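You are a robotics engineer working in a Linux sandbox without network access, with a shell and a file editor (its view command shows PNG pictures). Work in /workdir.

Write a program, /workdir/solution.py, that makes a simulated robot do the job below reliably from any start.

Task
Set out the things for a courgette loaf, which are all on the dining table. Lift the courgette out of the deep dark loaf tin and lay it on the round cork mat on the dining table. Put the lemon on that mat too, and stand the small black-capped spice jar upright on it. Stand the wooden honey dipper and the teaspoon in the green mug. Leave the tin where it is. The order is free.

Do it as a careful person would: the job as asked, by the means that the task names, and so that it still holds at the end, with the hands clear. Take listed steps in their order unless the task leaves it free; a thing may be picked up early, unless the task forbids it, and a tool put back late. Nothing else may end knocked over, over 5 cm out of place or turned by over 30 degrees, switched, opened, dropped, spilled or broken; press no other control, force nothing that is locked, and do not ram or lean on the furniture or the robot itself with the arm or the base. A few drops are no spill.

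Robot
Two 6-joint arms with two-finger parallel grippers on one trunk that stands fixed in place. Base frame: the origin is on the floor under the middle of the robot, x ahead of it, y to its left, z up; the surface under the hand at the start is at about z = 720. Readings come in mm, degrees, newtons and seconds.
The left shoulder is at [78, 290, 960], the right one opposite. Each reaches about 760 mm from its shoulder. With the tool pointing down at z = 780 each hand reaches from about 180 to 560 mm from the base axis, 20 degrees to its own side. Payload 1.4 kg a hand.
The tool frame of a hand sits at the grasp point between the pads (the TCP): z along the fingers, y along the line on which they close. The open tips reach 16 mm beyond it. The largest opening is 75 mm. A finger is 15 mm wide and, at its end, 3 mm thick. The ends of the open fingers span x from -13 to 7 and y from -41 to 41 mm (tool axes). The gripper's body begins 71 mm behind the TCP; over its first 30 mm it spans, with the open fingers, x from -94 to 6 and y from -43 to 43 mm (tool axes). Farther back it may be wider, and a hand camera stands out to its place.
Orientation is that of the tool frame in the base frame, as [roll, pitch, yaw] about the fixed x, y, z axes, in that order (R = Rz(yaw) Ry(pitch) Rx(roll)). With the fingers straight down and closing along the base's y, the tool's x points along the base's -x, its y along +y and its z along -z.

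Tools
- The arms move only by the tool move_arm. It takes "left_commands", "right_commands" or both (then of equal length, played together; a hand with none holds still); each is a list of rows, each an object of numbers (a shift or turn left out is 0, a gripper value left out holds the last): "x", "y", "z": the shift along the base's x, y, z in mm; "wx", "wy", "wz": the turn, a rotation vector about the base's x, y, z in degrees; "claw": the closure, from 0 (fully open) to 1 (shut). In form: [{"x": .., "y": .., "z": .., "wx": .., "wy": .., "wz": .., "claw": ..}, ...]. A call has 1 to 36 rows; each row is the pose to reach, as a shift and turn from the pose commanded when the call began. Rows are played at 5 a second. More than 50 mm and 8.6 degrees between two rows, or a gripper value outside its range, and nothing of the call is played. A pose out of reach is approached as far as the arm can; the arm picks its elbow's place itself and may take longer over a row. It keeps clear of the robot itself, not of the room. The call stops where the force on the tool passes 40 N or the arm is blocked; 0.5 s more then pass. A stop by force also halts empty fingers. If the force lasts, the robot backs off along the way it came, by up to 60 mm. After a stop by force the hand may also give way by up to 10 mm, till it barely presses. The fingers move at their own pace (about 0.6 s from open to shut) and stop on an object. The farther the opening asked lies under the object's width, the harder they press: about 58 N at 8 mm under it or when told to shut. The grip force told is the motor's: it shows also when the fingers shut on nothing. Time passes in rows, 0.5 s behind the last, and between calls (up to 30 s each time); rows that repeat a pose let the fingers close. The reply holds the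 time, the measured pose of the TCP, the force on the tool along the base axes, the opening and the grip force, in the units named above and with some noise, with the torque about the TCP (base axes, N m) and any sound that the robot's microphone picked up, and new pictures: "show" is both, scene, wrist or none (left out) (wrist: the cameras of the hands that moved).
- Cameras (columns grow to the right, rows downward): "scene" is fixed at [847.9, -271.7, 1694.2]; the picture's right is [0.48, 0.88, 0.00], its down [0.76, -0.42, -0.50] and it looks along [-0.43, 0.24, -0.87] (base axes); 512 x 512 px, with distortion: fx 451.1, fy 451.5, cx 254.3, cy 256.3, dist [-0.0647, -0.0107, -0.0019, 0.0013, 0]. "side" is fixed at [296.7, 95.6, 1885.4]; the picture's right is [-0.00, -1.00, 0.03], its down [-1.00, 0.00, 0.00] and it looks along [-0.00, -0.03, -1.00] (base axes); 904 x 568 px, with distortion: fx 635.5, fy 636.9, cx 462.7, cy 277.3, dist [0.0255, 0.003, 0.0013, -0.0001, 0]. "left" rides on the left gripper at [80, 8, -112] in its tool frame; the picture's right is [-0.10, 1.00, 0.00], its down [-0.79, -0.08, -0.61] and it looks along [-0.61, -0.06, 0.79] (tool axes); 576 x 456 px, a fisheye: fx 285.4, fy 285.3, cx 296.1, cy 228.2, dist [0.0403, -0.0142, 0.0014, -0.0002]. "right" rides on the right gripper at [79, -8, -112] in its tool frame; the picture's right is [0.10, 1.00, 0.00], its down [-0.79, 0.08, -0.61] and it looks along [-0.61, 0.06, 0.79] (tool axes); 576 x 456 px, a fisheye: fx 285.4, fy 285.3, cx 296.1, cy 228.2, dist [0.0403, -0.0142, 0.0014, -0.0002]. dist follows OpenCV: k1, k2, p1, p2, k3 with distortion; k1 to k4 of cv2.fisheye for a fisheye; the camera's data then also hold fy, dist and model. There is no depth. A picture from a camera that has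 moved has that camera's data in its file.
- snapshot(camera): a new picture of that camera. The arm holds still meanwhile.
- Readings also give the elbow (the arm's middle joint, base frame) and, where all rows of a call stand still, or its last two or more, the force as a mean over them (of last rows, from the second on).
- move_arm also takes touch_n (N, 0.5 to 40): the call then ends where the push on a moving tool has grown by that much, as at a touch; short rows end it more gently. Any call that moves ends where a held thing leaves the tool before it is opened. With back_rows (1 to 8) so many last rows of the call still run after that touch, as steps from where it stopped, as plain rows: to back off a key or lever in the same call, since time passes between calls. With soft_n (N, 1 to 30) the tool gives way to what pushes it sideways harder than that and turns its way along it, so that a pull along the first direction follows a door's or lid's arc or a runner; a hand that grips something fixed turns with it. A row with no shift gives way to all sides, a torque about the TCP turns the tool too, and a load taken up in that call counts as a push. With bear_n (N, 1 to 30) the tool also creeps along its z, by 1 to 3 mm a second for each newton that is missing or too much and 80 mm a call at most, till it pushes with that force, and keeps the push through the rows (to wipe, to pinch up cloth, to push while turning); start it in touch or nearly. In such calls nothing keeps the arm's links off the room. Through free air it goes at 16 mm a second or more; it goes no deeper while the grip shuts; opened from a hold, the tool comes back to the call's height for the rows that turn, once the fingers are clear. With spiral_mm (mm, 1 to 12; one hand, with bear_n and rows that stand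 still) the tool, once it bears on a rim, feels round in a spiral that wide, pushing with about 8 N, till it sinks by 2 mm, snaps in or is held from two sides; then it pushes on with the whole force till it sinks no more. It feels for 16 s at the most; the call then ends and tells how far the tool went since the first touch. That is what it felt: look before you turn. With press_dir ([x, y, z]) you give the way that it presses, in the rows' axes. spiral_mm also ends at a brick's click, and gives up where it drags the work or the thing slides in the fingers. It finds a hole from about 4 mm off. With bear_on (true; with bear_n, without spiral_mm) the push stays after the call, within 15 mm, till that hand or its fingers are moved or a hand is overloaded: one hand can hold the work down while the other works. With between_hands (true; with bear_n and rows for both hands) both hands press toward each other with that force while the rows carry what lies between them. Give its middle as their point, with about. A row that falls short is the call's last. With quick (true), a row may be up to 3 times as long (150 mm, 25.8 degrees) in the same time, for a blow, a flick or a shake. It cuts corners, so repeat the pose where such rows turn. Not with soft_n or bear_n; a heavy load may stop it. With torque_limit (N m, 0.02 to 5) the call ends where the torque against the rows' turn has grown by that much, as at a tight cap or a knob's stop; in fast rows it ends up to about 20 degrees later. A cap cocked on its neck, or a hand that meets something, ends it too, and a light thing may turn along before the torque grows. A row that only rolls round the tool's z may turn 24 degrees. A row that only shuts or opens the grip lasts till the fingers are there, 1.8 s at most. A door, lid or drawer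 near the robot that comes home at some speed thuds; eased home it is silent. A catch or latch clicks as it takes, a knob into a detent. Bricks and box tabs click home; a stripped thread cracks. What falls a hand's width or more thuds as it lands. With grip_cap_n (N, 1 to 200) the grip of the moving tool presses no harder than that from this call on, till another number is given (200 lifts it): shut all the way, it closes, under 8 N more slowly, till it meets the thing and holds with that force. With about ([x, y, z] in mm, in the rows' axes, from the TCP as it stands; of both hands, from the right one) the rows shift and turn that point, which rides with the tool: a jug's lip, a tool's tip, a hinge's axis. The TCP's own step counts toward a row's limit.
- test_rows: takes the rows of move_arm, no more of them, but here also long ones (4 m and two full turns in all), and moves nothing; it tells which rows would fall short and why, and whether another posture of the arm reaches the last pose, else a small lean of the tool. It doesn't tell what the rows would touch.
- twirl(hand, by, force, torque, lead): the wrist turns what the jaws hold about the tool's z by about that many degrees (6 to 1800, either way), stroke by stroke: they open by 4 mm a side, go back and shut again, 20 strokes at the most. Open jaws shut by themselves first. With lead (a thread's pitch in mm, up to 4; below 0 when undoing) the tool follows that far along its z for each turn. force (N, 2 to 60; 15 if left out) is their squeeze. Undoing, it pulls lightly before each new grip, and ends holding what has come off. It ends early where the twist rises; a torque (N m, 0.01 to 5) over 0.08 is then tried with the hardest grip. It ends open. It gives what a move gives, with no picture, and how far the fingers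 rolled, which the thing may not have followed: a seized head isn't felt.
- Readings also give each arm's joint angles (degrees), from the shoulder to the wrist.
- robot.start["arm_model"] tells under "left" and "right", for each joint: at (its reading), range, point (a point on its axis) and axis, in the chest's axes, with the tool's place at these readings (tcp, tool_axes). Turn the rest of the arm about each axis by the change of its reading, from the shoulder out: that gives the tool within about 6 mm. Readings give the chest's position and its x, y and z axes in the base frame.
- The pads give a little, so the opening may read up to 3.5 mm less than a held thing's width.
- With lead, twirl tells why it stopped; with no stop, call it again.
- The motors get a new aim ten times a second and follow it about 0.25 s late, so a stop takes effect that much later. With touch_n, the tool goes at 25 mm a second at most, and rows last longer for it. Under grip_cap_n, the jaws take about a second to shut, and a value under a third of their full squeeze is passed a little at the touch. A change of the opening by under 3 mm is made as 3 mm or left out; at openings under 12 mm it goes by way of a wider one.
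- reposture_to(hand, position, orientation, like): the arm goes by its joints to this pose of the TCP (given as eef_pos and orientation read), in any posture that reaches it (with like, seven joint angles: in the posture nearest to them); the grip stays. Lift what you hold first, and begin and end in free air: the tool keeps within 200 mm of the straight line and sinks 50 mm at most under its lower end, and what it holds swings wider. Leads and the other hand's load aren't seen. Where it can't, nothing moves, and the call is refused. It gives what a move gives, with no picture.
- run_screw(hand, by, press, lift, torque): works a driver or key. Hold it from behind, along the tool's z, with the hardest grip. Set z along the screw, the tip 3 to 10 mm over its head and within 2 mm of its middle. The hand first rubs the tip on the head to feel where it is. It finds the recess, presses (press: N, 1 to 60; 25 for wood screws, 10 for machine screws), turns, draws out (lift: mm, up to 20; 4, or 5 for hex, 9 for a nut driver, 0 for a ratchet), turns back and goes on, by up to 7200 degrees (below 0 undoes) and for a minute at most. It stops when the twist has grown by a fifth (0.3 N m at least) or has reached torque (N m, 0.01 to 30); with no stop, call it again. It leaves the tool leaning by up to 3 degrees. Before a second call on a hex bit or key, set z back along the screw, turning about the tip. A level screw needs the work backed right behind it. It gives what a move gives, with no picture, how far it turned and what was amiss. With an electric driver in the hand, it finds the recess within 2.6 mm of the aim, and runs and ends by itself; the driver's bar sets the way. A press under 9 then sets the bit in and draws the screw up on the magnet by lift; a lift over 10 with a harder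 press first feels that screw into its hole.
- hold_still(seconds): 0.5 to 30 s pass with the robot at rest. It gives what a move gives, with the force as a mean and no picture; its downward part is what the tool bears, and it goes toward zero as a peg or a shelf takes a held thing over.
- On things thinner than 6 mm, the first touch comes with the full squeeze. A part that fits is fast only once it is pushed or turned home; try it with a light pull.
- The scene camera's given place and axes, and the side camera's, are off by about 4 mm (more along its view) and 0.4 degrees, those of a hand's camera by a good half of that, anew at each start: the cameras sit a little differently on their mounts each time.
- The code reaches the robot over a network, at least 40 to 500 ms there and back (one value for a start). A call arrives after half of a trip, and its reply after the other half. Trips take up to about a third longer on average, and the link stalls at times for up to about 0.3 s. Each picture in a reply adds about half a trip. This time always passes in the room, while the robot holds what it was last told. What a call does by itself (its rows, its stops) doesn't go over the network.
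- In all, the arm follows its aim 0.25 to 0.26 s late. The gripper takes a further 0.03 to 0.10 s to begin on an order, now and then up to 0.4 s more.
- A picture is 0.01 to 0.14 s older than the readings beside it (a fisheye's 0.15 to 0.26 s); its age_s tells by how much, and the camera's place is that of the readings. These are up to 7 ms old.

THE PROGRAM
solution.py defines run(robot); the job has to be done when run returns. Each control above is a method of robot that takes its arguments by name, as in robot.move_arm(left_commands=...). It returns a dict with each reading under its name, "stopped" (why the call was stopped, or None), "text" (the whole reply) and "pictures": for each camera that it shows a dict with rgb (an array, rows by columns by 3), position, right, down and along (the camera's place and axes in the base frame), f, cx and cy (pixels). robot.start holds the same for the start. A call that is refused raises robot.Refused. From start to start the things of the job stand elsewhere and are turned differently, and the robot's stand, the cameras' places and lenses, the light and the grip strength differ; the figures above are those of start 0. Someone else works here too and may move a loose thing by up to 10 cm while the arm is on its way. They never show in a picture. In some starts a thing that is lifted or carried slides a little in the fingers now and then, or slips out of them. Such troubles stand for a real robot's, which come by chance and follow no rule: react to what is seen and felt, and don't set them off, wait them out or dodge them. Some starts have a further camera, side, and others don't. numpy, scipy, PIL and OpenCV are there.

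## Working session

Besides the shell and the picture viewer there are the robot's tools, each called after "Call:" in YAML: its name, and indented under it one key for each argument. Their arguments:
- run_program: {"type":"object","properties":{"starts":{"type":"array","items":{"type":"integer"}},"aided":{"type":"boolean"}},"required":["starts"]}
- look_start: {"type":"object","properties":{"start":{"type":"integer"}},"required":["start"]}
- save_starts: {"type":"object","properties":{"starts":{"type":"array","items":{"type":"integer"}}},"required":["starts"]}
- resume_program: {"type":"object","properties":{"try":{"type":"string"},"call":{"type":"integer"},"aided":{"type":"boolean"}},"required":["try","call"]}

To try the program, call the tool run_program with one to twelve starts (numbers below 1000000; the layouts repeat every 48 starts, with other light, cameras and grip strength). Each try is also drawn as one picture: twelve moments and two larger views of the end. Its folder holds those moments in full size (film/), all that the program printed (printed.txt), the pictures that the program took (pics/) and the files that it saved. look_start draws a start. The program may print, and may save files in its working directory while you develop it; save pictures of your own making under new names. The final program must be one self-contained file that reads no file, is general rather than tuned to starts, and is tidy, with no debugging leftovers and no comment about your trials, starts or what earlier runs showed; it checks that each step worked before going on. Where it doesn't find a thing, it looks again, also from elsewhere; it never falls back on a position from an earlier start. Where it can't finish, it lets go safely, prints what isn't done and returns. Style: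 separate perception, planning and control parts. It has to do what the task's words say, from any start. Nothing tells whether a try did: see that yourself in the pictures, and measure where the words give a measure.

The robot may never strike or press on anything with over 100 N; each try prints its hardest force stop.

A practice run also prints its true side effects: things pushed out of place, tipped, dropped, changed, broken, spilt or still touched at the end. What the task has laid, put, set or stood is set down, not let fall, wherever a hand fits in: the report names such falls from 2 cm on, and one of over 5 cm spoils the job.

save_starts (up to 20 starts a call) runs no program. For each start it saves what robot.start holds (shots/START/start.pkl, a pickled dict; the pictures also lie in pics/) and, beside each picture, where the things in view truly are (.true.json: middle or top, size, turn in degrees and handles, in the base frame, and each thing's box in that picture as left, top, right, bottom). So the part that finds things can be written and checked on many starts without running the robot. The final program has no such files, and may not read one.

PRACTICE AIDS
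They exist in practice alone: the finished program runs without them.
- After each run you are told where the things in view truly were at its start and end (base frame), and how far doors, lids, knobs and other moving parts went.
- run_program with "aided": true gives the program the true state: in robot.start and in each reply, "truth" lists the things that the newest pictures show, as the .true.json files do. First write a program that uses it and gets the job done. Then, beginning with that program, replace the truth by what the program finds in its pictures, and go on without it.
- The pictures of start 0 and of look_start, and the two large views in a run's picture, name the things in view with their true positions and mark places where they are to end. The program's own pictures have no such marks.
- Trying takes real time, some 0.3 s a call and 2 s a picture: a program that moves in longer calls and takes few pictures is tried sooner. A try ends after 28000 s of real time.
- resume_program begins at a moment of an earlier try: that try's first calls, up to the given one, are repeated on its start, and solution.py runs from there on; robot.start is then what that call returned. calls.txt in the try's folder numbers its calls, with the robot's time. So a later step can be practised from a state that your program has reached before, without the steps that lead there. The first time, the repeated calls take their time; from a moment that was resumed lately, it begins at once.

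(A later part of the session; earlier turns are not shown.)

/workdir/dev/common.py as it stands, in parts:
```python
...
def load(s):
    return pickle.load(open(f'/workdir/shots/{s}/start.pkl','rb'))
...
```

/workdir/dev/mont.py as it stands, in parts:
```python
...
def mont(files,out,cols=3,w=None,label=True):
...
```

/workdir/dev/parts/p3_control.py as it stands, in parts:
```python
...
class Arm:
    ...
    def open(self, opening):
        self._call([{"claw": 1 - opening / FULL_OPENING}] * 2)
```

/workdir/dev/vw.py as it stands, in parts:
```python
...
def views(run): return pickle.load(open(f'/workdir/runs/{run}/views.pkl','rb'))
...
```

```bash
cd /workdir/dev; cat parts/p2_planning.py
```

```text
# ----------------------------------------------------------------------------
# Planning
# ----------------------------------------------------------------------------

LEAST_CLEARANCE = 2.5
HOVER = 65.0
PAD_POINT = {"courgette": (-4, 0, 4), "lemon": (-7, 0, -2), "jar": (-8, 0, -4),
             "dipper": (-4, 0, 10), "spoon": (-4, 0, 10)}
MAT_SPOTS = {"courgette": (0, -70), "lemon": (-70, 55), "jar": (55, 65)}
CAMERA_PLACE = np.array([79.0, 0.0, -111.5])
CLEAR_SIGHT = 22.0

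# For each way of taking a thing, the least, the best and the greatest of: the
# place along the thing, the fingers' lean along it, their swing round it, their
# skew about the vertical, and their opening.
GRASP_RANGES = {
    "courgette": [(-30, -12, 5), (-45, 0, 45), (-25, 0, 25), (-6, 0, 6), (54, 68, 75)],
    "lemon": [(-5, 0, 5), (-60, 0, 60), (-50, 0, 50), (-42, 0, 42), (66, 75, 75)],
    "standing jar": [(-2, 0, 6), (-92, -65, -15), (-180, 0, 180), (0, 0, 0), (60, 75, 75)],
    "jar": [(-14, -8, -2), (-50, 0, 50), (-45, 0, 45), (-15, 0, 15), (58, 70, 75)],
    "dipper": [(-50, -32, 12), (-45, 0, 50), (-30, 0, 30), (-65, 0, 65), (24, 40, 62)],
    "spoon": [(-42, -28, 20), (-45, 0, 50), (-30, 0, 30), (-65, 0, 65), (20, 36, 62)],
}
# Behind this place the spoon's handle lies too flat on the table to be pinched.
SPOON_ARCH = -36.0


class Choices:
    """A record whose fields are single values or equally long arrays."""

    def __getitem__(self, index):
        return type(self)(*(value[index] for value in vars(self).values()))

    def __len__(self):
        return len(self.cost)


@dataclass
class Grasp(Choices):
    """The tool's pose, its pose in the thing's frame once the fingers have shut,
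    their opening before, the way up from there, and a cost."""
    tool: Pose
    hold: Pose
    opening: np.ndarray
    lift: np.ndarray
    cost: np.ndarray

    def backed(self, distance):
        return self.tool.shifted(-distance * self.tool.R[..., 2])


@dataclass
class Spot(Choices):
    """The frame in which a thing is to end, the way back from there, and a cost."""
    frame: Pose
    entry: np.ndarray
    cost: np.ndarray


def crowding(clearance, wanted=14.0):
    return np.where(clearance < LEAST_CLEARANCE, np.inf, 6 * (np.maximum(wanted - clearance, 0) / wanted) ** 2)


def release_opening(name):
    return {"courgette": 66.0, "lemon": FULL_OPENING, "jar": 66.0}.get(name, 26.0)


def held_opening(name):
    return 2 * float(np.interp(-20, *OUTLINES[name].T))


class Planner:
    """Chooses grasps, places, viewpoints and paths for one arm among the known things."""

    def __init__(self, linkage, joint_error, scene, other_arm=()):
        self.linkage = linkage
        self.joints = linkage.joints
        self.joint_error = joint_error
        self.scene = scene
        self.other_arm = other_arm
        self.random = np.random.default_rng(scene.looks)

    def joint_room(self, q):
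        motors = q - self.joint_error
        return np.nan_to_num(np.minimum(motors - JOINT_LOW, JOINT_HIGH - motors), nan=-30.0)

    def strain(self, q):
        """A cost that grows near the joints' limits and is infinite beyond them."""
        room = self.joint_room(q)
        cost = 3 * (np.maximum(1 - room / [10, 10, 22, 10, 20, 10], 0) ** 2).sum(-1)
        return np.where(room.min(-1) < 0, np.inf, cost)

    def _gap(self, centres, radii, skip=(), floor=True):
        """The least distance of balls from the robot, the things and the table."""
        gap = box_distance(np.abs(centres - BEAM_CENTRE) - BEAM_HALF) - 2
        gap = np.minimum(gap, length(centres[..., :2] - self.linkage.base.p[:2]) - 55)
        for part in self.other_arm:
            gap = np.minimum(gap, part.distance(centres))
        for name, thing in self.scene.things.items():
            if name not in skip and (floor or name != "mat"):
                near = (length(centres - thing.centre) < thing.size + radii + 50) & (
                    centres[..., 2] < thing.highest() + radii + 50)
                gap[near] = np.minimum(gap[near], thing.distance(centres[near]))
        if floor:
            gap = np.minimum(gap, centres[..., 2] - TABLE_Z)
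        return np.minimum((gap - radii).min(-1), 50)

    def hand_gap(self, q, opening, around=None, held=None):
        """The arm's clearance. The fingers' ends may be at a thing that they are
        around, and then also at the table."""
        q = np.nan_to_num(q)
        centres, radii = finger_balls(opening)
        centres = self.linkage.tool(q).place(centres)
        ends = radii < 4
        return np.min([self._gap(*self.linkage.balls(q), (held,)),
                       self._gap(centres[..., ~ends, :], radii[~ends], (held,)),
                       self._gap(centres[..., ends, :], radii[ends], (held, around), floor=around is None)], 0)

    def load_gap(self, thing, frames, skip=(), floor=True):
        along, radii = thing.balls()
        return self._gap(frames.place(np.outer(along, X)), radii, (thing.name, *skip), floor)

    # Grasps

    def _settled(self, thing, tool, opening):
        """Moves tools along their fingers so that these touch the table for a thin
        thing and stay above it for a thick one. Also tells how far they went on."""
        centres, radii = finger_balls(opening)
        support = self.scene.support(thing)
        height = (tool.place(centres)[..., 2] - radii).min(-1) - support
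        thin = thing.name in UTENSILS and thing.lowest() < support + 6 and abs(thing.axis[2]) < 0.2
        drop = height if thin else np.minimum(height - 5, 0)
        return tool.shifted(tool.R[..., 2] * (drop / np.maximum(-tool.R[..., 2, 2], 0.3))[..., None]), drop

    def _grasps_from(self, thing, samples, flips):
        """The grasps that the samples describe, and by how much each misses being possible."""
        along, lean, swing, skew, opening = samples.T
        pivot = thing.centre + along[:, None] * thing.axis
        twist = Pose(pivot - apply(turn(Z, skew), pivot), turn(Z, skew))
        frames = twist * thing.frame()
        axes = frames.R @ turn(X, swing) @ turn(Y, -lean) @ np.diag([1.0, -1, -1]) @ turn(Z, 180 * flips)
        tool, drop = self._settled(thing, Pose(pivot - apply(axes, PAD_POINT[thing.name]), axes), opening)
        grasps = Grasp(tool, frames.inverse() * tool, opening, np.zeros_like(pivot), np.zeros(len(pivot)))
        ways = np.array([self.joints(grasps.backed(back)) for back in (0, 20, 42, HOVER)])
        room = self.joint_room(ways).min((0, 2))
        fingers, radii = finger_balls(opening)
        play = (thing.distance(tool.place(fingers)) - radii).min(-1)
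        tips = tool.place(np.stack([np.outer(opening, side * Y / 2) + 16 * Z for side in (-1, 1)], 1))
        reach = 4 - (tips[..., 2].max(-1) - pivot[:, 2]) if thing.name in UTENSILS else 12 + drop
        if thing.name == "spoon":
            reach = np.minimum(reach, 0.6 * ((tips.mean(1) - thing.centre) @ thing.axis - SPOON_ARCH))
        gap = np.full(len(pivot), -20.0)
        near = np.flatnonzero((room > -6) & (reach > -6) & (play > -2))
        gap[near] = self.hand_gap(ways[:, near], opening[near], around=thing.name).min(0)
        if not thing.upright:
            gap = np.minimum(gap, self.load_gap(thing, frames, floor=False) + 8 + 60 / (1 + np.abs(skew)))
        grasps.cost = (self.strain(ways).max(0) + crowding(gap) + crowding(play, 12.0) + np.where(reach < 0, np.inf, 0)
                       + (np.minimum(drop, 0) / 7) ** 2)
        if thing.name in UTENSILS:
            head_hidden = grasps.hold.R[:, 0, 0] < 0
            grasps.cost += 2 * np.exp(-np.abs(reach) / 2) + 1.5 * head_hidden
        return grasps, np.min([gap - LEAST_CLEARANCE, play - LEAST_CLEARANCE, reach, room], 0)

    def grasps(self, thing):
        """Grasps from random samples; where few are possible, the samples close in on these."""
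        low, best, high = np.array(GRASP_RANGES["standing jar" if thing.upright else thing.name], float).T
        spread = np.maximum(high - low, 1e-6) * [0.25, 0.3, 0.16, 0.08, 0.25]
        if thing.upright:
            spread[2] = 2000
        plain = np.clip(best + self.random.normal(size=(2000, 5)) * spread * [1, 1, 1, 0.3, 1], low, high)
        samples = np.vstack([plain, self.random.uniform(low, high, (3000, 5))])
        flips = self.random.integers(0, 2, len(samples))
        for shrink in (0.1, 0.06, 0.04, 0.03, None):
            grasps, margin = self._grasps_from(thing, samples, flips)
            grasps.cost = grasps.cost + 0.5 * dot((samples - best) / spread, (samples - best) / spread) * 0.5
            if (margin > 4).sum() > 60 or shrink is None:
                break
            parents = np.argsort(0.02 * np.abs(samples[:, 3]) - np.minimum(margin, 8))[:100].repeat(12)
            jitter = shrink * (high - low) * self.random.normal(size=(len(parents), 5))
            jitter[::12] = 0
            samples, flips = np.clip(samples[parents] + jitter, low, high), flips[parents]
        order = np.argsort(grasps.cost)[:500]
        return self._with_lifts(thing, grasps[order[np.isfinite(grasps.cost[order])]])

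    def _with_lifts(self, thing, grasps):
        """Adds to each grasp the best way to lift the thing clear."""
        if not len(grasps):
            return grasps
        in_tin = self.scene.in_tin(thing)
        height = TABLE_Z + 84 - thing.lowest() if in_tin else 30.0
        back = -grasps.tool.R[..., 2] / np.maximum(-grasps.tool.R[..., 2, 2], 0.6)[..., None]
        lifts = height * np.array([np.broadcast_to(way, back.shape) for way in (Z, back, Z + 0.7 * X)])
        lifts = lifts[:1] if in_tin else lifts
        costs = np.zeros(lifts.shape[:2])
        for part in (0.5, 1.0):
            tools = grasps.tool.shifted(part * lifts)
            q = self.joints(tools)
            gap = self.hand_gap(q, held_opening(thing.name), thing.name, thing.name)
            if not in_tin:
                gap = np.minimum(gap, self.load_gap(thing, tools * grasps.hold.inverse(), floor=False) + 6)
            costs = np.maximum(costs, self.strain(q) + crowding(gap))
        costs = 0.5 * costs + 0.3 * np.arange(len(lifts))[:, None]
        grasps = replace(grasps, lift=lifts[costs.argmin(0), np.arange(len(grasps))], cost=grasps.cost + costs.min(0))
        return grasps[np.isfinite(grasps.cost)]

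    def regrasp(self, grasp, old, new):
        """The same grasp on a thing that has proved to lie a little elsewhere, or None."""
        change = (azimuth(new.axis) - azimuth(old.axis) + 180) % 360 - 180
        for swing in [0.0] if old.upright else [change] + [0.0] * int(abs(change) < 8):
            pivot = (grasp.tool.p - old.centre) @ old.axis
            tool = Pose(new.centre + pivot * new.axis, turn(Z, swing)) * grasp.tool.shifted(
                -old.centre - pivot * old.axis)
            moved = replace(grasp, tool=self._settled(new, tool, grasp.opening)[0])
            q = np.array([self.joints(moved.backed(back)) for back in (0, 20, 42)])
            if self.joint_room(q).min() > -1 and self.hand_gap(q, grasp.opening, around=new.name).min() > 0.5:
                return moved
        return None

    # Places

    def _spots_on(self, thing, xy, z, cost):
        """Frames of a thing at rest at level places, in every direction."""
        index, direction = grid(np.arange(len(xy)), np.arange(0, 360, 15))
        index = index.astype(int)
        rest = (standing if thing.name == "jar" else lying)(thing.name, (0, 0), 0.0, z)
        frames = Pose(np.column_stack([xy[index], np.full(len(index), rest.centre[2])]),
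                      turn(Z, direction) @ rest.frame().R)
        cost = cost[index] + crowding(self.load_gap(thing, frames, floor=False) - 8, 40.0)
        return Spot(frames, np.tile(30 * Z, (len(index), 1)), cost)

    def spots_on_mat(self, thing):
        middle = self.scene.things["mat"].centre[:2]
        offsets = np.column_stack(grid(np.arange(-120, 121, 24), np.arange(-120, 121, 24)))
        offsets = offsets[length(offsets) < 125]
        spots = self._spots_on(thing, middle + offsets, MAT_Z, (length(offsets - MAT_SPOTS[thing.name]) / 60) ** 2)
        along, radii = thing.balls()
        inside = MAT_RADIUS - (length(spots.frame.place(np.outer(along, X))[..., :2] - middle) + radii).max(-1)
        spots.cost = spots.cost + crowding(inside - 18, 25.0)
        return spots[np.isfinite(spots.cost)]

    def spots_on_table(self, thing):
        """Free places on the bare table, where a thing can be laid to be taken anew."""
        xy = np.column_stack(grid(np.arange(240, 720, 30), np.arange(-420, 540, 30)))
        xy = xy[(self.scene.edge_room(xy) > 55) & (length(xy - self.linkage.base.p[:2]) < 620)]
        spots = self._spots_on(thing, xy, TABLE_Z, length(xy - thing.centre[:2]) / 250)
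        ends = spots.frame.place(np.outer(thing.outline[[0, -1], 0], X))[..., :2]
        off_mat = (length(ends - self.scene.things["mat"].centre[:2]) - MAT_RADIUS).min(-1)
        spots.cost = spots.cost + crowding(np.minimum(self.scene.edge_room(ends).min(-1) - 25, off_mat - 15), 25.0)
        return spots[np.isfinite(spots.cost)]

    def spots_in_mug(self, thing):
        """Frames of a utensil that stands head down in the mug, leaning a little."""
        mug = self.scene.things["mug"]
        lean, towards, aside, spin, above = grid([3, 10, 17, 22], np.arange(0, 360, 30), [-11, 0, 11],
                                                 np.arange(0, 360, 15), [1, 11])
        axes = turn(Z, towards) @ turn(Y, 90 + lean) @ turn(X, spin)
        middle = np.array([*mug.centre[:2], MUG_FLOOR + 45]) + aside[:, None] * heading(towards + 90)
        tips = middle + axes[..., 0] * ((45 - above) / np.cos(np.radians(lean)))[:, None]
        frames = Pose(tips - thing.outline[-1, 0] * axes[..., 0], axes)
        entry = np.array([*mug.centre[:2], MUG_RIM + 17]) - tips
        along, radii = thing.balls()
        wall = other = np.full(len(lean), np.inf)
        for part in np.linspace(0, 1, 6):
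            way = frames.shifted(part * entry)
            wall = np.minimum(wall, (mug.distance(way.place(np.outer(along, X))) - radii).min(-1))
            other = np.minimum(other, self.load_gap(thing, way, ("mug",), floor=False))
        cost = 0.6 * crowding(wall, 20.0) + (np.maximum(6 - other, 0) / 12) ** 2 + 0.3 * (lean < 5) + above / 12
        return Spot(frames, entry, cost)[np.isfinite(cost)]

    def goal_spots(self, thing):
        return self.spots_in_mug(thing) if thing.name in UTENSILS else self.spots_on_mat(thing)

    def _place_costs(self, hold, spots, start):
        """Costs, as far as the joints tell, of bringing holds to spots. A utensil
        had best lean away from the hand, and so from the next one."""
        tool = spots.frame * hold
        q = self.joints(tool)
        cost = spots.cost + np.maximum(self.strain(q), self.strain(self.joints(tool.shifted(spots.entry))))
        leaning = dot(spots.frame.R[:, :2, 0], unit(tool.R[:, :2, 2])) * (spots.frame.R[:, 2, 0] < -0.7)
        return cost + 3 * leaning + np.nan_to_num(length((q - start) / [150, 150, 150, 120, 80, 200]))

    def place_cost(self, name, tool, entry):
        """The cost of the arm's closeness to things on its way in and out."""
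        shut, spread = held_opening(name), release_opening(name)
        ways = [(tool, spread), (tool.shifted(0.5 * entry), shut), (tool.shifted(entry), shut),
                (tool.shifted(-30 * tool.R[..., 2]), spread), (tool.shifted(-HOVER * tool.R[..., 2]), spread)]
        costs = []
        for way, opening in ways:
            q = self.joints(way)
            costs.append(crowding(self.hand_gap(q, opening, name, name)) + np.where(np.isinf(self.strain(q)), np.inf, 0))
        return np.max(costs, 0)

    def _cheapest(self, name, holds, spots, costs):
        """Checks pairs of a hold and a spot for clearance, from the cheapest on."""
        order = np.argsort(costs)
        order = order[np.isfinite(costs[order])][:4000]
        best, lowest = None, np.inf
        for first in range(0, len(order), 250):
            batch = order[first:first + 250]
            if costs[batch[0]] >= lowest - 0.3:
                break
            total = costs[batch] + self.place_cost(name, spots.frame[batch] * holds[batch], spots.entry[batch])
            if total.min() < lowest:
                best, lowest = batch[total.argmin()], total.min()
        return best, lowest

    def pick_and_place(self, thing, grasps, spots):
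        """The best grasp and spot, and their cost; None and infinity if there are none."""
        if not len(grasps) or not len(spots):
            return None, None, np.inf
        count = len(grasps) * len(spots)
        picked, placed = np.divmod(self.random.choice(count, min(count, 90000), replace=False), len(spots))
        holds, spots = grasps.hold[picked], spots[placed]
        costs = grasps.cost[picked] + self._place_costs(holds, spots, self.joints(grasps.tool)[picked])
        best, cost = self._cheapest(thing.name, holds, spots, costs)
        return (None, None, np.inf) if best is None else (grasps[picked[best]], spots[best], cost)

    def place(self, load, q, spots):
        """The best spot for a thing in the hand (given in the tool's frame), or None."""
        if not len(spots):
            return None
        holds = load.frame().inverse()[None][np.zeros(len(spots), int)]
        best, _ = self._cheapest(load.name, holds, spots, self._place_costs(holds, spots, q))
        return None if best is None else spots[best]

    # Ways and viewpoints

    def path(self, start, goal, opening, load=None):
        """Joint angles along a free curve that stays low and short, or None."""
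        ends = self.linkage.tool(np.array([start, goal]))
        shifts = np.column_stack(grid([0, 90], [0], [0, 45, 90, 150, 230]))
        handles = [self.joints(ends[k].shifted(shifts)) for k in (0, 1)]
        first, second = (handle[index.astype(int)] for handle, index in zip(handles, grid(*[range(len(shifts))] * 2)))
        handles = np.stack([first, second], 1)
        handles = handles[np.isfinite(handles).all((1, 2))]
        t = np.linspace(0, 1, 25)
        weights = np.column_stack([(1 - t) ** 3, 3 * t * (1 - t) ** 2, 3 * t * t * (1 - t), t ** 3])
        best, lowest = None, np.inf
        for spread in (16.0, 9.0, 5.0, None):
            knots = np.concatenate([np.broadcast_to(start, (len(handles), 1, 6)), handles,
                                    np.broadcast_to(goal, (len(handles), 1, 6))], 1)
            curves = weights @ knots
            danger, cost = self._path_costs(curves, opening, load)
            cost = cost + 20 * danger
            if np.where(danger > 0, np.inf, cost).min() < lowest:
                index = np.where(danger > 0, np.inf, cost).argmin()
                best, lowest = curves[index], cost[index]
            if lowest < 6 or spread is None:
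                break
            handles = handles[np.argsort(cost)[:10]].repeat(15, 0)
            handles = handles + spread * self.random.normal(size=handles.shape)
        return best

    def _path_costs(self, curves, opening, load):
        """How far each curve is from being safe, and its cost. Near its ends a curve
        may be as close to things as these are."""
        tools = self.linkage.tool(curves)
        gap = self.hand_gap(curves, opening)
        cost = length(np.diff(tools.p, axis=1)).sum(1) / 400 + length(np.diff(curves, axis=1)).sum(1) / 300
        if load is not None:
            frames = tools * load.frame()
            gap = np.minimum(gap, self.load_gap(load, frames))
            cost += (frames.p[..., 2].max(1) - frames.p[:, [0, -1], 2].max(1)) / 50
            cost += np.maximum(50 - self.scene.edge_room(frames.p[..., :2]), 0).mean(1) / 10
        from_ends = [length(tools.p - tools.p[:, [k]]) + 2 * length(curves - curves[:, [k]]) for k in (0, -1)]
        wanted, least = (np.minimum(most, np.minimum(gap[:, [0]] + slope * from_ends[0], gap[:, [-1]] + slope * from_ends[1]))
                         for most, slope in ((32, 0.3), (12, 0.03)))
        room = self.joint_room(curves).min(-1)
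        danger = np.maximum(least - 2 - gap, np.minimum(room[:, [0, -1]].min(1, keepdims=True), 0) - 0.1 - room)
        return np.maximum(danger, 0).max(1), cost + 10 * (np.maximum(wanted - gap, 0) / 25).max(1) ** 2

    def viewpoint(self, start, target, distance, slopes=(0, 15, 30, 45), preferred=None, avoid=()):
        """Joint angles from which the hand's camera sees the target clear of the fingers, or None.
        A line of sight is preferred along the given one, and unlike those to avoid."""
        bearing, slope, roll, far = grid(np.arange(0, 360, 20), slopes, np.arange(0, 360, 30), [0.85, 1.0, 1.3])
        axes = turn(Z, bearing) @ turn(Y, 180 - slope) @ turn(Z, roll)
        sight = axes[..., 2]
        eyes = target - (far * distance)[:, None] * sight
        axes = axes @ turn(Y, CLEAR_SIGHT)
        q = self.joints(Pose(eyes - axes @ CAMERA_PLACE, axes))
        cost = (self.strain(q) + np.nan_to_num(length((q - start) / 120)) + 4 * np.abs(far - 1)
                + (slope - slopes[0]) / 40 + np.where(behind_beam(eyes, target), np.inf, 0))
        if preferred is not None:
            cost += 4 * (1 - np.abs(sight @ preferred))
        for other in avoid:
            cost += 4 * np.maximum(1 - angle_between(sight, other) / 35, 0)
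        order = np.argsort(cost)[:300]
        order = order[np.isfinite(cost[order])]
        line = target - np.linspace(60, distance, 12)[:, None] * sight[order, None]
        blocked = self._gap(line, np.zeros(12), UTENSILS, floor=False) < 12
        cost = cost[order] + crowding(self.hand_gap(q[order], FULL_OPENING) - 15, 25.0) + 5 * blocked
        return q[order[cost.argmin()]] if np.isfinite(cost).any() else None
```

```bash
cd /workdir/dev; cat parts/z_log.py data.py vw.py common.py mont.py t35.py
```

```text
import pickle, time, functools, traceback
np.set_printoptions(precision=1, suppress=True, linewidth=200)
_plain_run, _plain_view, _LOG = run, Job.view, []
_TRUTH, _CALLS, _START, _LINES, _JOB, _NEW = [None, 0], [], [None], [], [None], {}
_NAMES = {'courgette': 'courgette', 'round place mat': 'mat', 'lemon': 'lemon', 'jar of cinnamon': 'jar', 'honey dipper': 'dipper',
          'stoneware mug': 'mug', 'teaspoon': 'spoon', 'loaf tin': 'tin', 'orange': 'orange'}


def _log(*words, loud=False):
    line = f'c{_TRUTH[1]} v{len(_LOG) - 1} ' + ' '.join(str(round(w, 1) if isinstance(w, float) else w) for w in words)
    _LINES.append(line)
    if loud:
        print(line[:160])


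def _logged_view(self, name):
    _JOB[0] = self
    view = _plain_view(self, name)
    camera = view.camera
    _LOG.append(dict(name=name, rgb=camera.rgb, p=camera.pose.p, R=camera.pose.R, focal=camera.focal, middle=camera.middle, dist=camera.dist,
                     fisheye=camera.fisheye, hidden=np.packbits(view.hidden), truth=_TRUTH[0], look=self.scene.looks, call=_TRUTH[1],
                     mat=self.calibration.part('mat').copy(), table=self.calibration.part('table').copy(), registered=_NEW.pop('registered', None),
                     things={n: dict(vars(t)) for n, t in self.scene.things.items()},
                     arms={s: dict(q=a.joints, base=self.calibration.part((s, 'base')).copy(), opening=a.opening,
                                   load=a.load and dict(vars(a.load))) for s, a in self.arms.items()}))
    _NEW.update({_NAMES[t['name']]: (len(_LOG), t) for t in _TRUTH[0] or []})
    return view


Job.view = _logged_view


def _after(cls, name, report):
    plain = getattr(cls, name)

    @functools.wraps(plain)
    def hooked(self, *a, **k):
        result = plain(self, *a, **k)
        report(self, result, *a, **k)
        return result
    setattr(cls, name, hooked)


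def _true(name):
    """The newest truth in the calibration's frame."""
    if name in _NEW and _NEW[name][0] >= len(_LOG) - 1:
        t = _NEW[name][1]
        mat = [t for t in _START[0]['truth'] if 'mat' in t['name']][0]['centre'][:2]
        return t, np.array(t['centre']) + np.append(_JOB[0].calibration.part('mat') - mat, 0)
    return None, None


def _load_report(job, _, arm):
    t, centre = _true(arm.load.name)
    th = arm.load.moved(arm.tool)
    _log('  load', arm.load.name, arm.load.centre, arm.load.axis * 100, 'width', arm.opening, 'z', th.lowest(), th.highest(),
         *(('| off', (centre - th.centre) @ arm.tool.R, 'yaw', t['yaw'], float(azimuth(th.axis)), 'tilt', t['tilt'],
            float(np.degrees(np.arcsin(th.axis[2]))), t['foot_top_z']) if t else ()))


def _things_report(job, _, *names):
    words = []
    for name, th in job.scene.things.items():
        t, centre = _true(name)
        if t and name != 'mat':
            off = centre - th.centre - (19.5 * heading(t['yaw']) if name == 'mug' else 0)
            yaw = 0 if name in ('jar', 'orange') else float(t['yaw'] - azimuth(th.across if name == 'mug' else th.axis) + 180) % 360 - 180
            if name in ('tin', 'lemon'):
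                yaw = (yaw + 90) % 180 - 90
            if length(off) > 4 or abs(yaw) > 5:
                words += [name, off, round(yaw)]
    _log('  look', *names, 'missing', [n for n in list(USUAL_SIDE) + ['mug', 'tin', 'orange'] if n not in job.scene.things and n != job.scene.held], *words)


_after(Calibration, 'register', lambda c, ok, *a: _NEW.update(registered=ok) or ok or _log('  no registration'))
_after(Arm, 'settle', lambda arm, miss, *a: _log('  miss', miss))
_after(Arm, 'land', lambda arm, ok, goal: _log('  landed', ok, arm.tool.p - goal.p, arm.reply[arm.side + '_contact_force']))
for _n in ('grip', 'pinch'):
    _after(Arm, _n, lambda arm, *a: _log('  gripped', arm.opening, arm.reply[arm.side + '_finger_force']))
_after(Planner, 'pick_and_place', lambda p, r, thing, g, s: _log(thing.name, p.linkage.side, 'grasps', len(g), 'spots', len(s), 'cost', float(r[2]),
       *(() if r[0] is None else ('hold', r[0].hold.p, 'axis', r[0].hold.R[0] * 100, 'open', float(r[0].opening)))))
_after(Planner, 'place', lambda p, r, load, q, s: _log('  place', len(s), *(('none',) if r is None else (r.frame.p, r.frame.R[:, 0] * 100))))
_after(Job, 'check_load', _load_report)
_after(Job, 'look', _things_report)
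Setback.__init__ = lambda self, why: (Exception.__init__(self, why), _log('SETBACK', why, loud=True))[0]


class _Spy:
    def __init__(self, robot):
        self._robot = robot

    def __getattr__(self, key):
        value = getattr(self._robot, key)
        if key not in ('snapshot', 'move_arm', 'hold_still'):
            return value

        def call(**arguments):
            reply = value(**arguments)
            _TRUTH[1] += 1
            _CALLS.append((key, arguments, {k: ({c: {a: b for a, b in p.items() if a != 'rgb'} for c, p in v.items()} if k == 'pictures' and v else v) for k, v in reply.items()}))
            if key == 'snapshot':
                _TRUTH[0] = reply.get('truth')
            for line in reply.get('text', '').splitlines():
                if key != 'snapshot' and not line.startswith(('left', 'right', 'time_s', 'chest', 'truth')):
                    _log('  says', line[:300])
            return reply
        return call


def run(robot):
    began = time.process_time()
    _START[0] = robot.start
    try:
        _plain_run(_Spy(robot))
    except Exception:
        _log(traceback.format_exc())
        print(traceback.format_exc()[-400:])
    finally:
        print('calls', _TRUTH[1], 'views', len(_LOG), 'cpu', round(time.process_time() - began))
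        open('log.txt', 'w').write('\n'.join(_LINES) + '\n')
        pickle.dump((robot.start, _CALLS), open('calls.pkl', 'wb'))
        pickle.dump(_LOG, open('views.pkl', 'wb'))
"""Labelled views for perception work."""
from vw import *
import glob,os
NAMES={'courgette':'courgette','round place mat':'mat','lemon':'lemon','jar of cinnamon':'jar','honey dipper':'dipper','stoneware mug':'mug','teaspoon':'spoon','loaf tin':'tin','orange':'orange'}
RUNS=sorted([os.path.basename(d) for d in glob.glob('/workdir/runs/01[01]_*')],key=lambda d:int(d.split('start')[1]))
def labelled(run,G):
    """views with v['true'] = {name: Thing} for things at rest on a level surface, v['other'] = names held or in mug"""
    V=views(run); st,C=calls(run); known={NAMES[t['name']]:t for t in st['truth']}; mat0=np.array(known['mat']['centre'][:2])
    heading,standing,lying=G['heading'],G['standing'],G['lying']
    for v in V:
        known.update({NAMES[t['name']]:t for t in v['truth']}); shift=np.append(v['mat']-mat0,0)
        held=[a['load']['name'] for a in v['arms'].values() if a['load']]; v['true']={}; v['other']={}; v['listed']=[NAMES[t['name']] for t in v['truth']]; v['held']=held
        for n,t in known.items():
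            c=np.array(t['centre'])+shift; z=720 if t['foot_top_z'][0]<722 else 724 if n=='courgette' and c[1]>-60 else 726
            if n in held or n in('spoon','dipper') and t['foot_top_z'][1]>770 or c[2]<700: v['other'][n]=(c,t)
            elif n=='mug': v['true'][n]=standing(n,c-19.5*heading(t['yaw']),t['yaw'])
            elif n in('mat','orange') or n=='jar' and t['tilt']<20: v['true'][n]=standing(n,c,0.0,z)
            else: v['true'][n]=lying(n,c,t['yaw'],z)
        v['true'].setdefault('tin',lying('tin',v['true']['mat'].centre[:2]+[-140,340],-90.))
        v['true'].setdefault('orange',standing('orange',v['true']['tin'].centre[:2]+[330,-60]))
        v['cam']=camera_of(v,G); v['hid']=hidden_of(v)
    return V
import pickle,numpy as np,cv2,sys,time
from mont import mont
np.set_printoptions(precision=1,suppress=True,linewidth=200)
def parts(*names): return ''.join(open('/workdir/dev/parts/'+[f for f in __import__('os').listdir('/workdir/dev/parts') if f.startswith(n)][0]).read() for n in names)
def views(run): return pickle.load(open(f'/workdir/runs/{run}/views.pkl','rb'))
def calls(run): return pickle.load(open(f'/workdir/runs/{run}/calls.pkl','rb'))
def rd(r,h):
    from scipy.spatial.transform import Rotation
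    return np.array(r[h+'_eef_pos']),Rotation.from_euler('xyz',r[h+'_orientation'],degrees=True).as_matrix()
def camera_of(v,G):
    c=G['Camera'].__new__(G['Camera']); c.rgb=v['rgb']; c.pose=G['Pose'](v['p'],v['R']); c.focal,c.middle,c.dist,c.fisheye=v['focal'],v['middle'],v['dist'],v['fisheye']; return c
def hidden_of(v): return np.unpackbits(v['hidden'])[:v['rgb'][...,0].size].reshape(v['rgb'].shape[:2])>0
def crop(v,px,r,size):
    im=np.pad(v['rgb'][:,:,::-1],((r,r),(r,r),(0,0))); x,y=np.clip(np.rint(px).astype(int),0,np.array(v['rgb'].shape[1::-1])-1)
    return cv2.resize(im[y:y+2*r,x:x+2*r],(size,size),interpolation=cv2.INTER_CUBIC)
import pickle, json, numpy as np, cv2, os, glob
def load(s):
    return pickle.load(open(f'/workdir/shots/{s}/start.pkl','rb'))
def truth(s):
    t={}
    for f in glob.glob(f'/workdir/shots/{s}/pics/*.true.json'):
        for th in json.load(open(f))['things']:
            t.setdefault(th['name'],th)
    return t
import sys,cv2,numpy as np
def mont(files,out,cols=3,w=None,label=True):
    ims=[cv2.imread(f) if isinstance(f,str) else f for f in files]
    H=max(i.shape[0] for i in ims);W=max(i.shape[1] for i in ims)
    o=[]
    for f,i in zip(files,ims):
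        i=np.pad(i,((0,H-i.shape[0]),(0,W-i.shape[1]),(0,0)))
        if w: i=cv2.resize(i,(w,int(H*w/W)),interpolation=cv2.INTER_AREA)
        if label and isinstance(f,str): cv2.putText(i,f.split('/')[-1][:-4],(3,14),0,.5,(0,255,255),1)
        o.append(i)
    while len(o)%cols: o.append(0*o[0])
    cv2.imwrite(out,np.vstack([np.hstack(o[k:k+cols]) for k in range(0,len(o),cols)]))
if __name__=='__main__':
    mont(sys.argv[3:],'/workdir/dev/a.png',int(sys.argv[1]),int(sys.argv[2]) or None)
from data import *
exec(parts('p0','p1a','p1b','p1c_th'))
np.set_printoptions(precision=2)
rng=np.random.default_rng(0); S={}; ims=[]
for run in RUNS:
    V=labelled(run,globals()); W={}
    for i,v in enumerate(V):
        if i>6 and rng.random()>0.3: continue
        cam=v['cam']; P=cam.on_plane(cam.pixels(),720); known=cam.shows(cam.pixels())&~v['hid']
        table=(length(P[...,:2]-v['table'][:2])<v['table'][2]-8)&~behind_beam(cam.pose.p,P); mat=length(P[...,:2]-v['mat'])<190
        bare,white=bare_marble(cam.rgb,table&~mat&known); W.setdefault(v['name'],[]).append(np.append(white,bare.sum()/1000))
        if bare.sum()<3000 or v['other']: continue
        col=log_colours(cam.rgb,1.0)-white; M={n:paint(t,cam.project,known.shape) for n,t in v['true'].items() if n!='mat'}
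        def add(k,m):
            p=col[m&known]
            if len(p)>15: S.setdefault(k,[]).append(p[rng.choice(len(p),100)])
        anyt=grown(sum(m>0 for m in M.values())>0,4)
        add('marble',table&~mat&~anyt); add('cork',(length(P[...,:2]-v['mat'])<160)&~anyt); add('off',~grown(table,5)&~anyt)
        add('near',table&~mat&~grown(sum(m>0 for m in M.values())>0,2)&grown(anyt,4))
        for n,m in M.items():
            oth=sum(((k>0)&~((k==4)&(o=='tin')&(n=='courgette'))) for o,k in M.items() if o!=n)>0
            for lab in np.unique(m)[1:]: add(n+str(lab),grown(m==lab,-1)&~grown(oth,2))
        if i in(0,1,2,5,15) and run in RUNS[3:6]:
            im=cam.rgb[:,:,::-1].copy()
            for m in M.values(): im[cv2.morphologyEx(m,cv2.MORPH_GRADIENT,np.ones((2,2),np.uint8))>0]=(0,0,255)
            ims.append(im)
    if run in RUNS[:3]:
        for k,w in W.items(): print(run,k,np.array(w).T[:,:12])
for k in sorted(S):
    p=np.vstack(S[k]); q=np.percentile(p,[3,15,50,85,97],axis=0)
    print(k.ljust(11),'L',q[:,0],'a',q[:,1],'b',q[:,2])
pickle.dump(S,open('colours.pkl','wb')); mont(ims[:12],'a.png',4,500)
```

```bash
cd /workdir/dev; cat > t36.py <<'E'
from data import *
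run=sys.argv[1]; V=views(run); idx=eval(sys.argv[2])
ims=[]
for i in idx:
    im=V[i]['rgb'][:,:,::-1].copy(); cv2.putText(im,f"{i} {V[i]['name']}",(3,18),0,.6,(0,255,255),2); ims.append(im)
mont(ims,'a.png',int(sys.argv[3]) if len(sys.argv)>3 else 4,int(sys.argv[4]) if len(sys.argv)>4 else 500)
E
ls /workdir/runs | head -50; python3 t36.py 010_start1 "range(0,12)"
```

```text
004_start1
005_start1
006_start10
007_start1
007_start10
007_start3
008_start1
009_start1
010_start1
010_start11
010_start12
010_start2
010_start4
010_start5
010_start8
010_start9
011_start13
011_start14
011_start15
011_start16
011_start17
011_start18
011_start19
011_start20
011_start21
011_start22
011_start3
011_start6
012_start1
012_start13
012_start14
012_start16
012_start19
012_start22
012_start3
012_start5
```

View /workdir/dev/a.png

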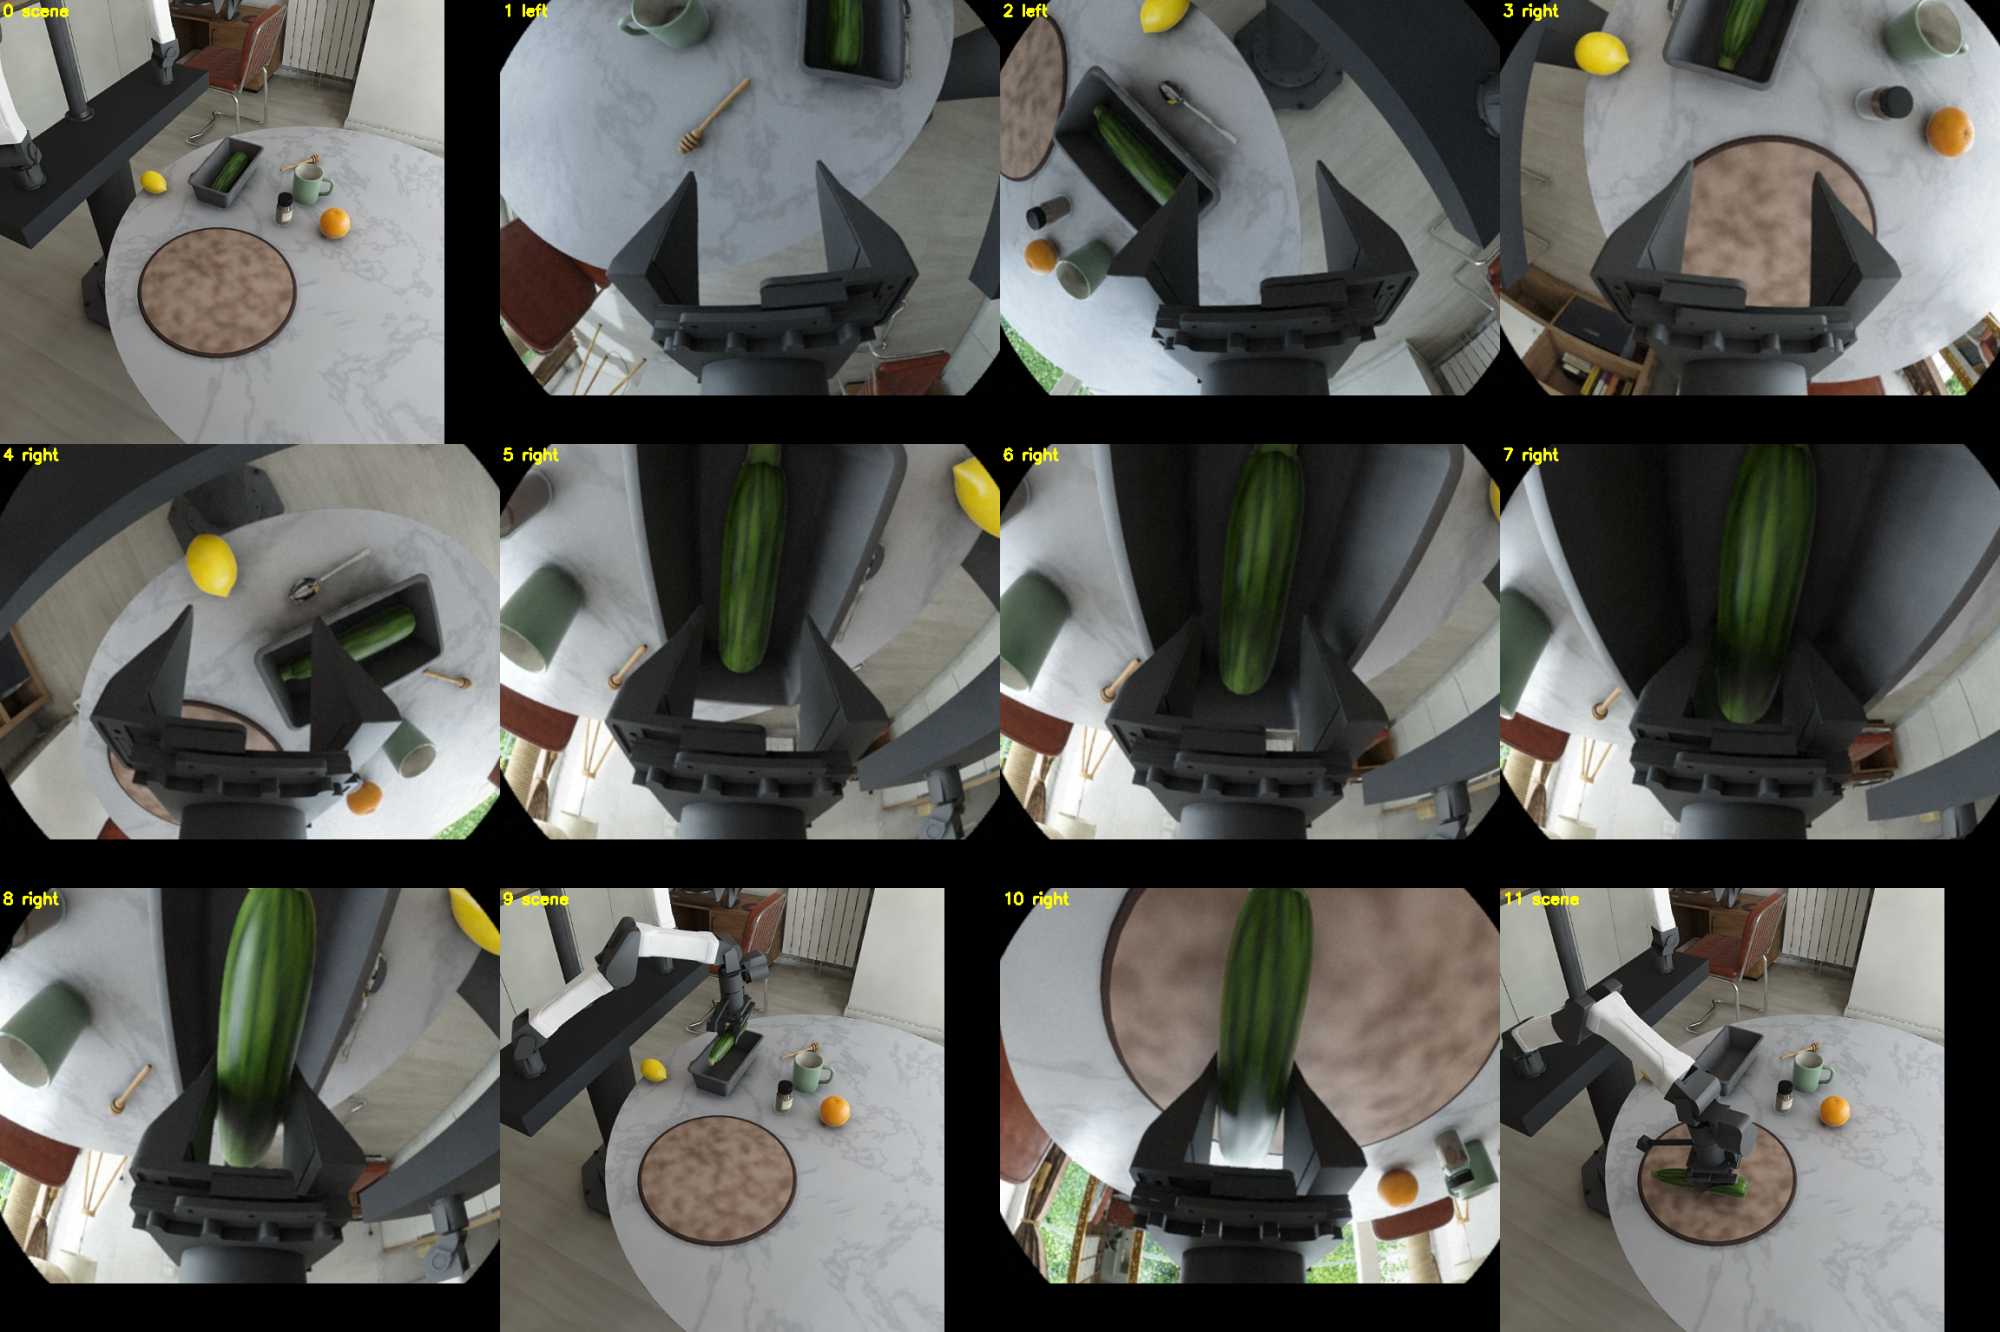

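```bash
cd /workdir/dev; python3 t36.py 011_start14 "range(22,57)" 7 290
```

```text
(no output)
```

View /workdir/dev/a.png

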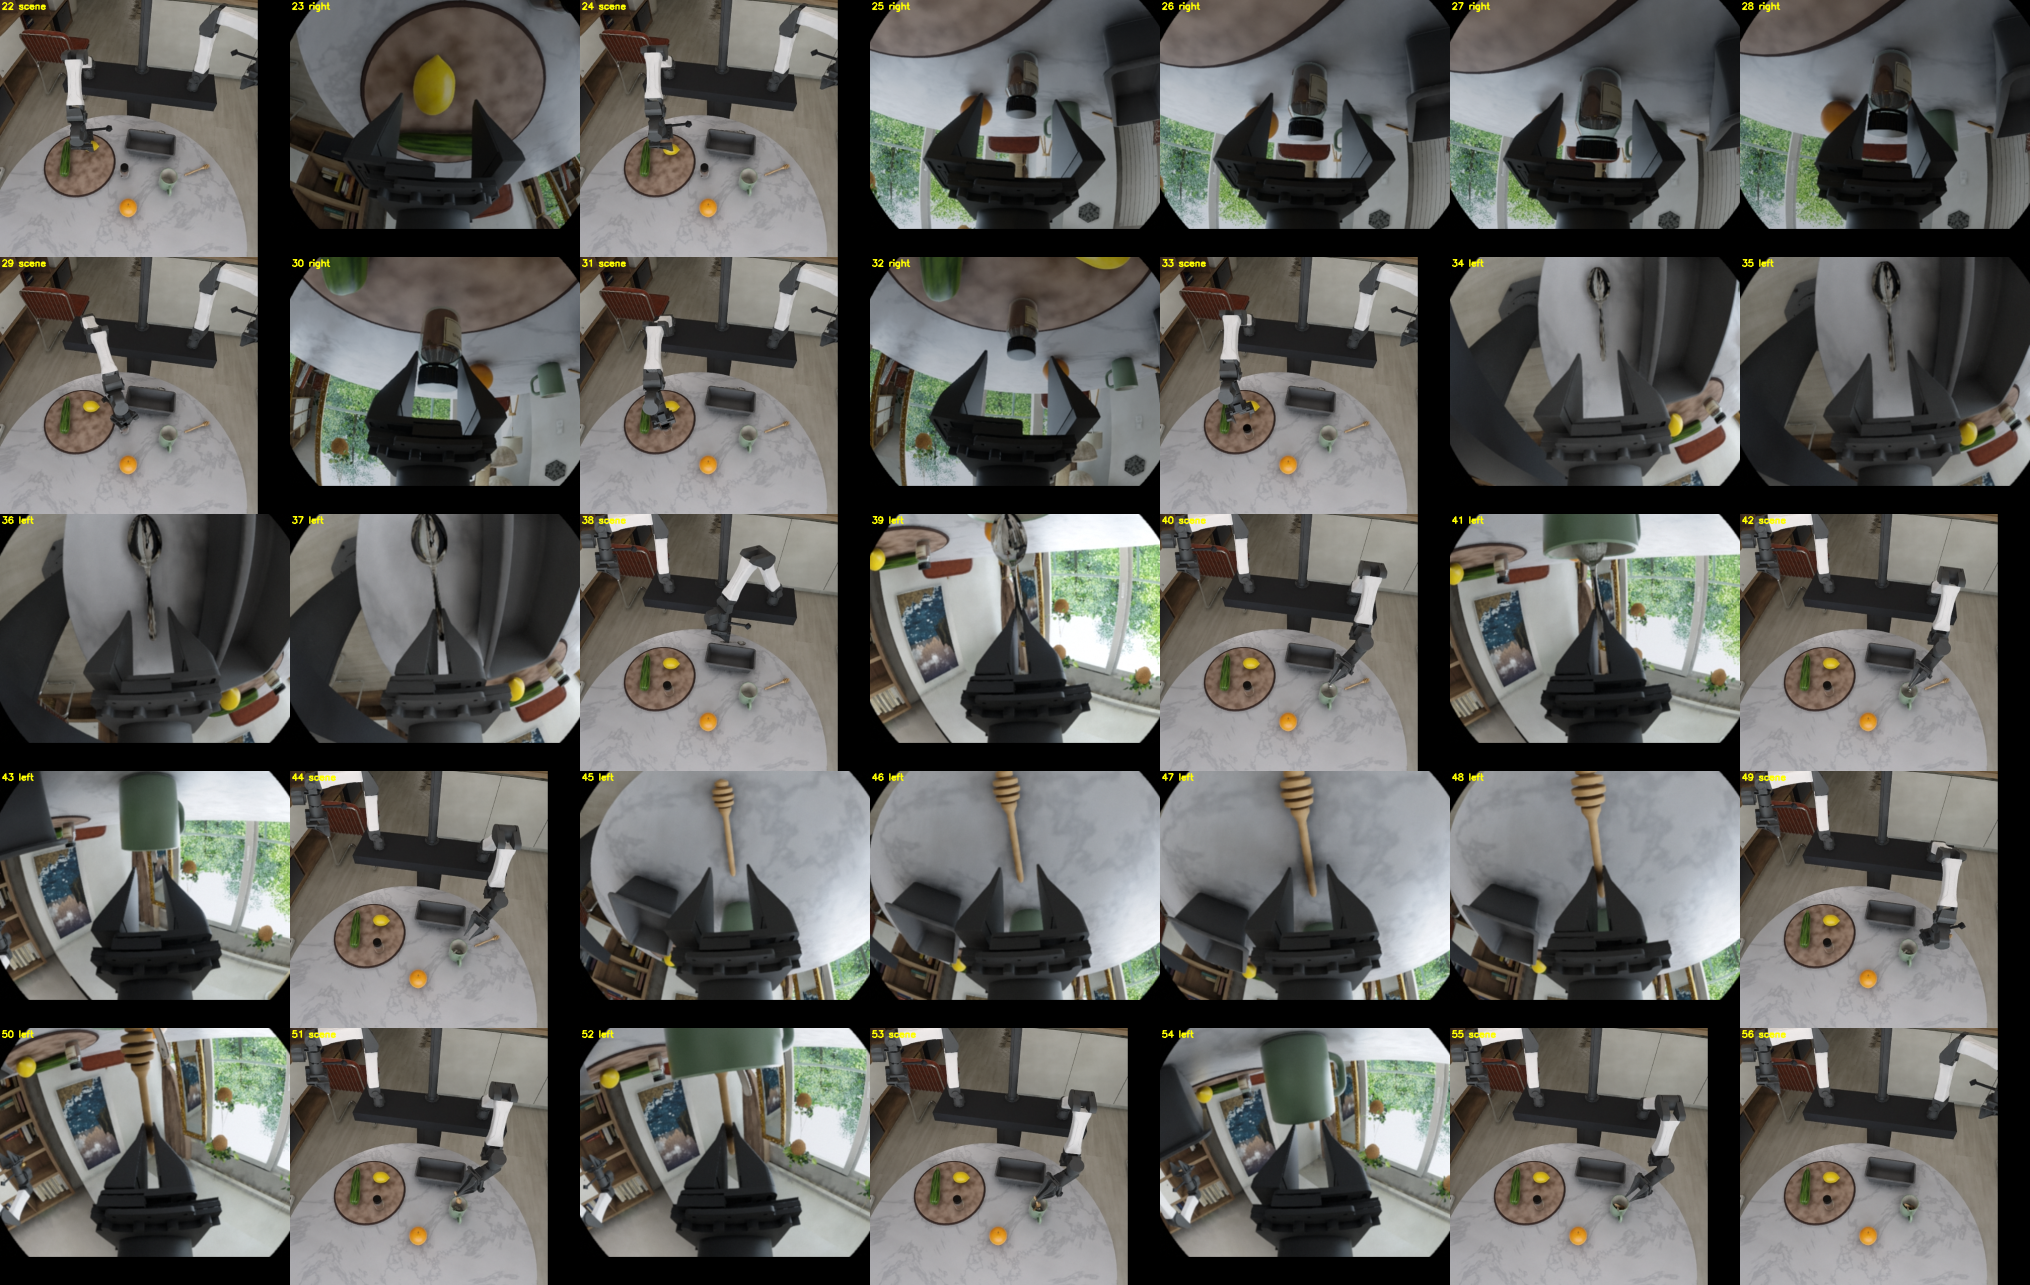

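```bash
cd /workdir/dev; python3 - <<'E'
import pickle,numpy as np
np.set_printoptions(precision=2,suppress=True,linewidth=200)
S=pickle.load(open('colours.pkl','rb'))
for k in sorted(S):
    p=np.vstack(S[k]); h=np.degrees(np.arctan2(p[:,1],-p[:,2])); c=np.hypot(p[:,1],p[:,2]); ok=c>0.08
    print(k.ljust(11),'hue',np.percentile(h[ok],[2,10,50,90,98]).round(),'chroma',np.percentile(c,[2,10,25,50,90,98]))
E
```

```text
cork        hue [46. 48. 51. 56. 62.] chroma [0.11 0.16 0.19 0.21 0.26 0.31]
courgette1  hue [-38. -26. -20. -16.  -5.] chroma [0.14 0.43 0.66 0.81 1.01 1.14]
dipper1     hue [29. 30. 33. 38. 43.] chroma [0.09 0.2  0.25 0.32 0.46 0.55]
jar1        hue [-158. -131.   14.   55.   90.] chroma [0.01 0.02 0.03 0.06 0.15 0.27]
jar3        hue [11. 20. 45. 56. 61.] chroma [0.01 0.02 0.05 0.1  0.25 0.34]
lemon1      hue [ 4.  4.  6. 10. 21.] chroma [0.2  0.68 1.17 1.59 2.17 2.69]
marble      hue [-22.  13.  35.  56.  66.] chroma [0.   0.   0.01 0.01 0.03 0.05]
mug1        hue [-54. -48. -39. -31. -23.] chroma [0.05 0.1  0.16 0.21 0.26 0.31]
mug4        hue [-32.  -3.  16.  21.  25.] chroma [0.07 0.08 0.11 0.13 0.16 0.24]
near        hue [-8. 11. 29. 58. 69.] chroma [0.   0.01 0.01 0.02 0.05 0.11]
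off         hue [-139.  -26.   23.   64.   71.] chroma [0.01 0.03 0.05 0.1  0.33 0.7 ]
orange1     hue [13. 15. 23. 39. 52.] chroma [0.23 0.53 0.78 1.07 1.67 1.97]
spoon1      hue [-27.  14.  25.  35.  44.] chroma [0.01 0.03 0.05 0.07 0.11 0.14]
tin1        hue [-146. -144. -131.   21.  167.] chroma [0.   0.01 0.02 0.03 0.05 0.07]
tin2        hue [-139.  -20.   18.   50.   72.] chroma [0.   0.01 0.01 0.02 0.05 0.09]
tin4        hue [-35. -21.  -1.  31.  64.] chroma [0.01 0.02 0.03 0.05 0.11 0.16]
```

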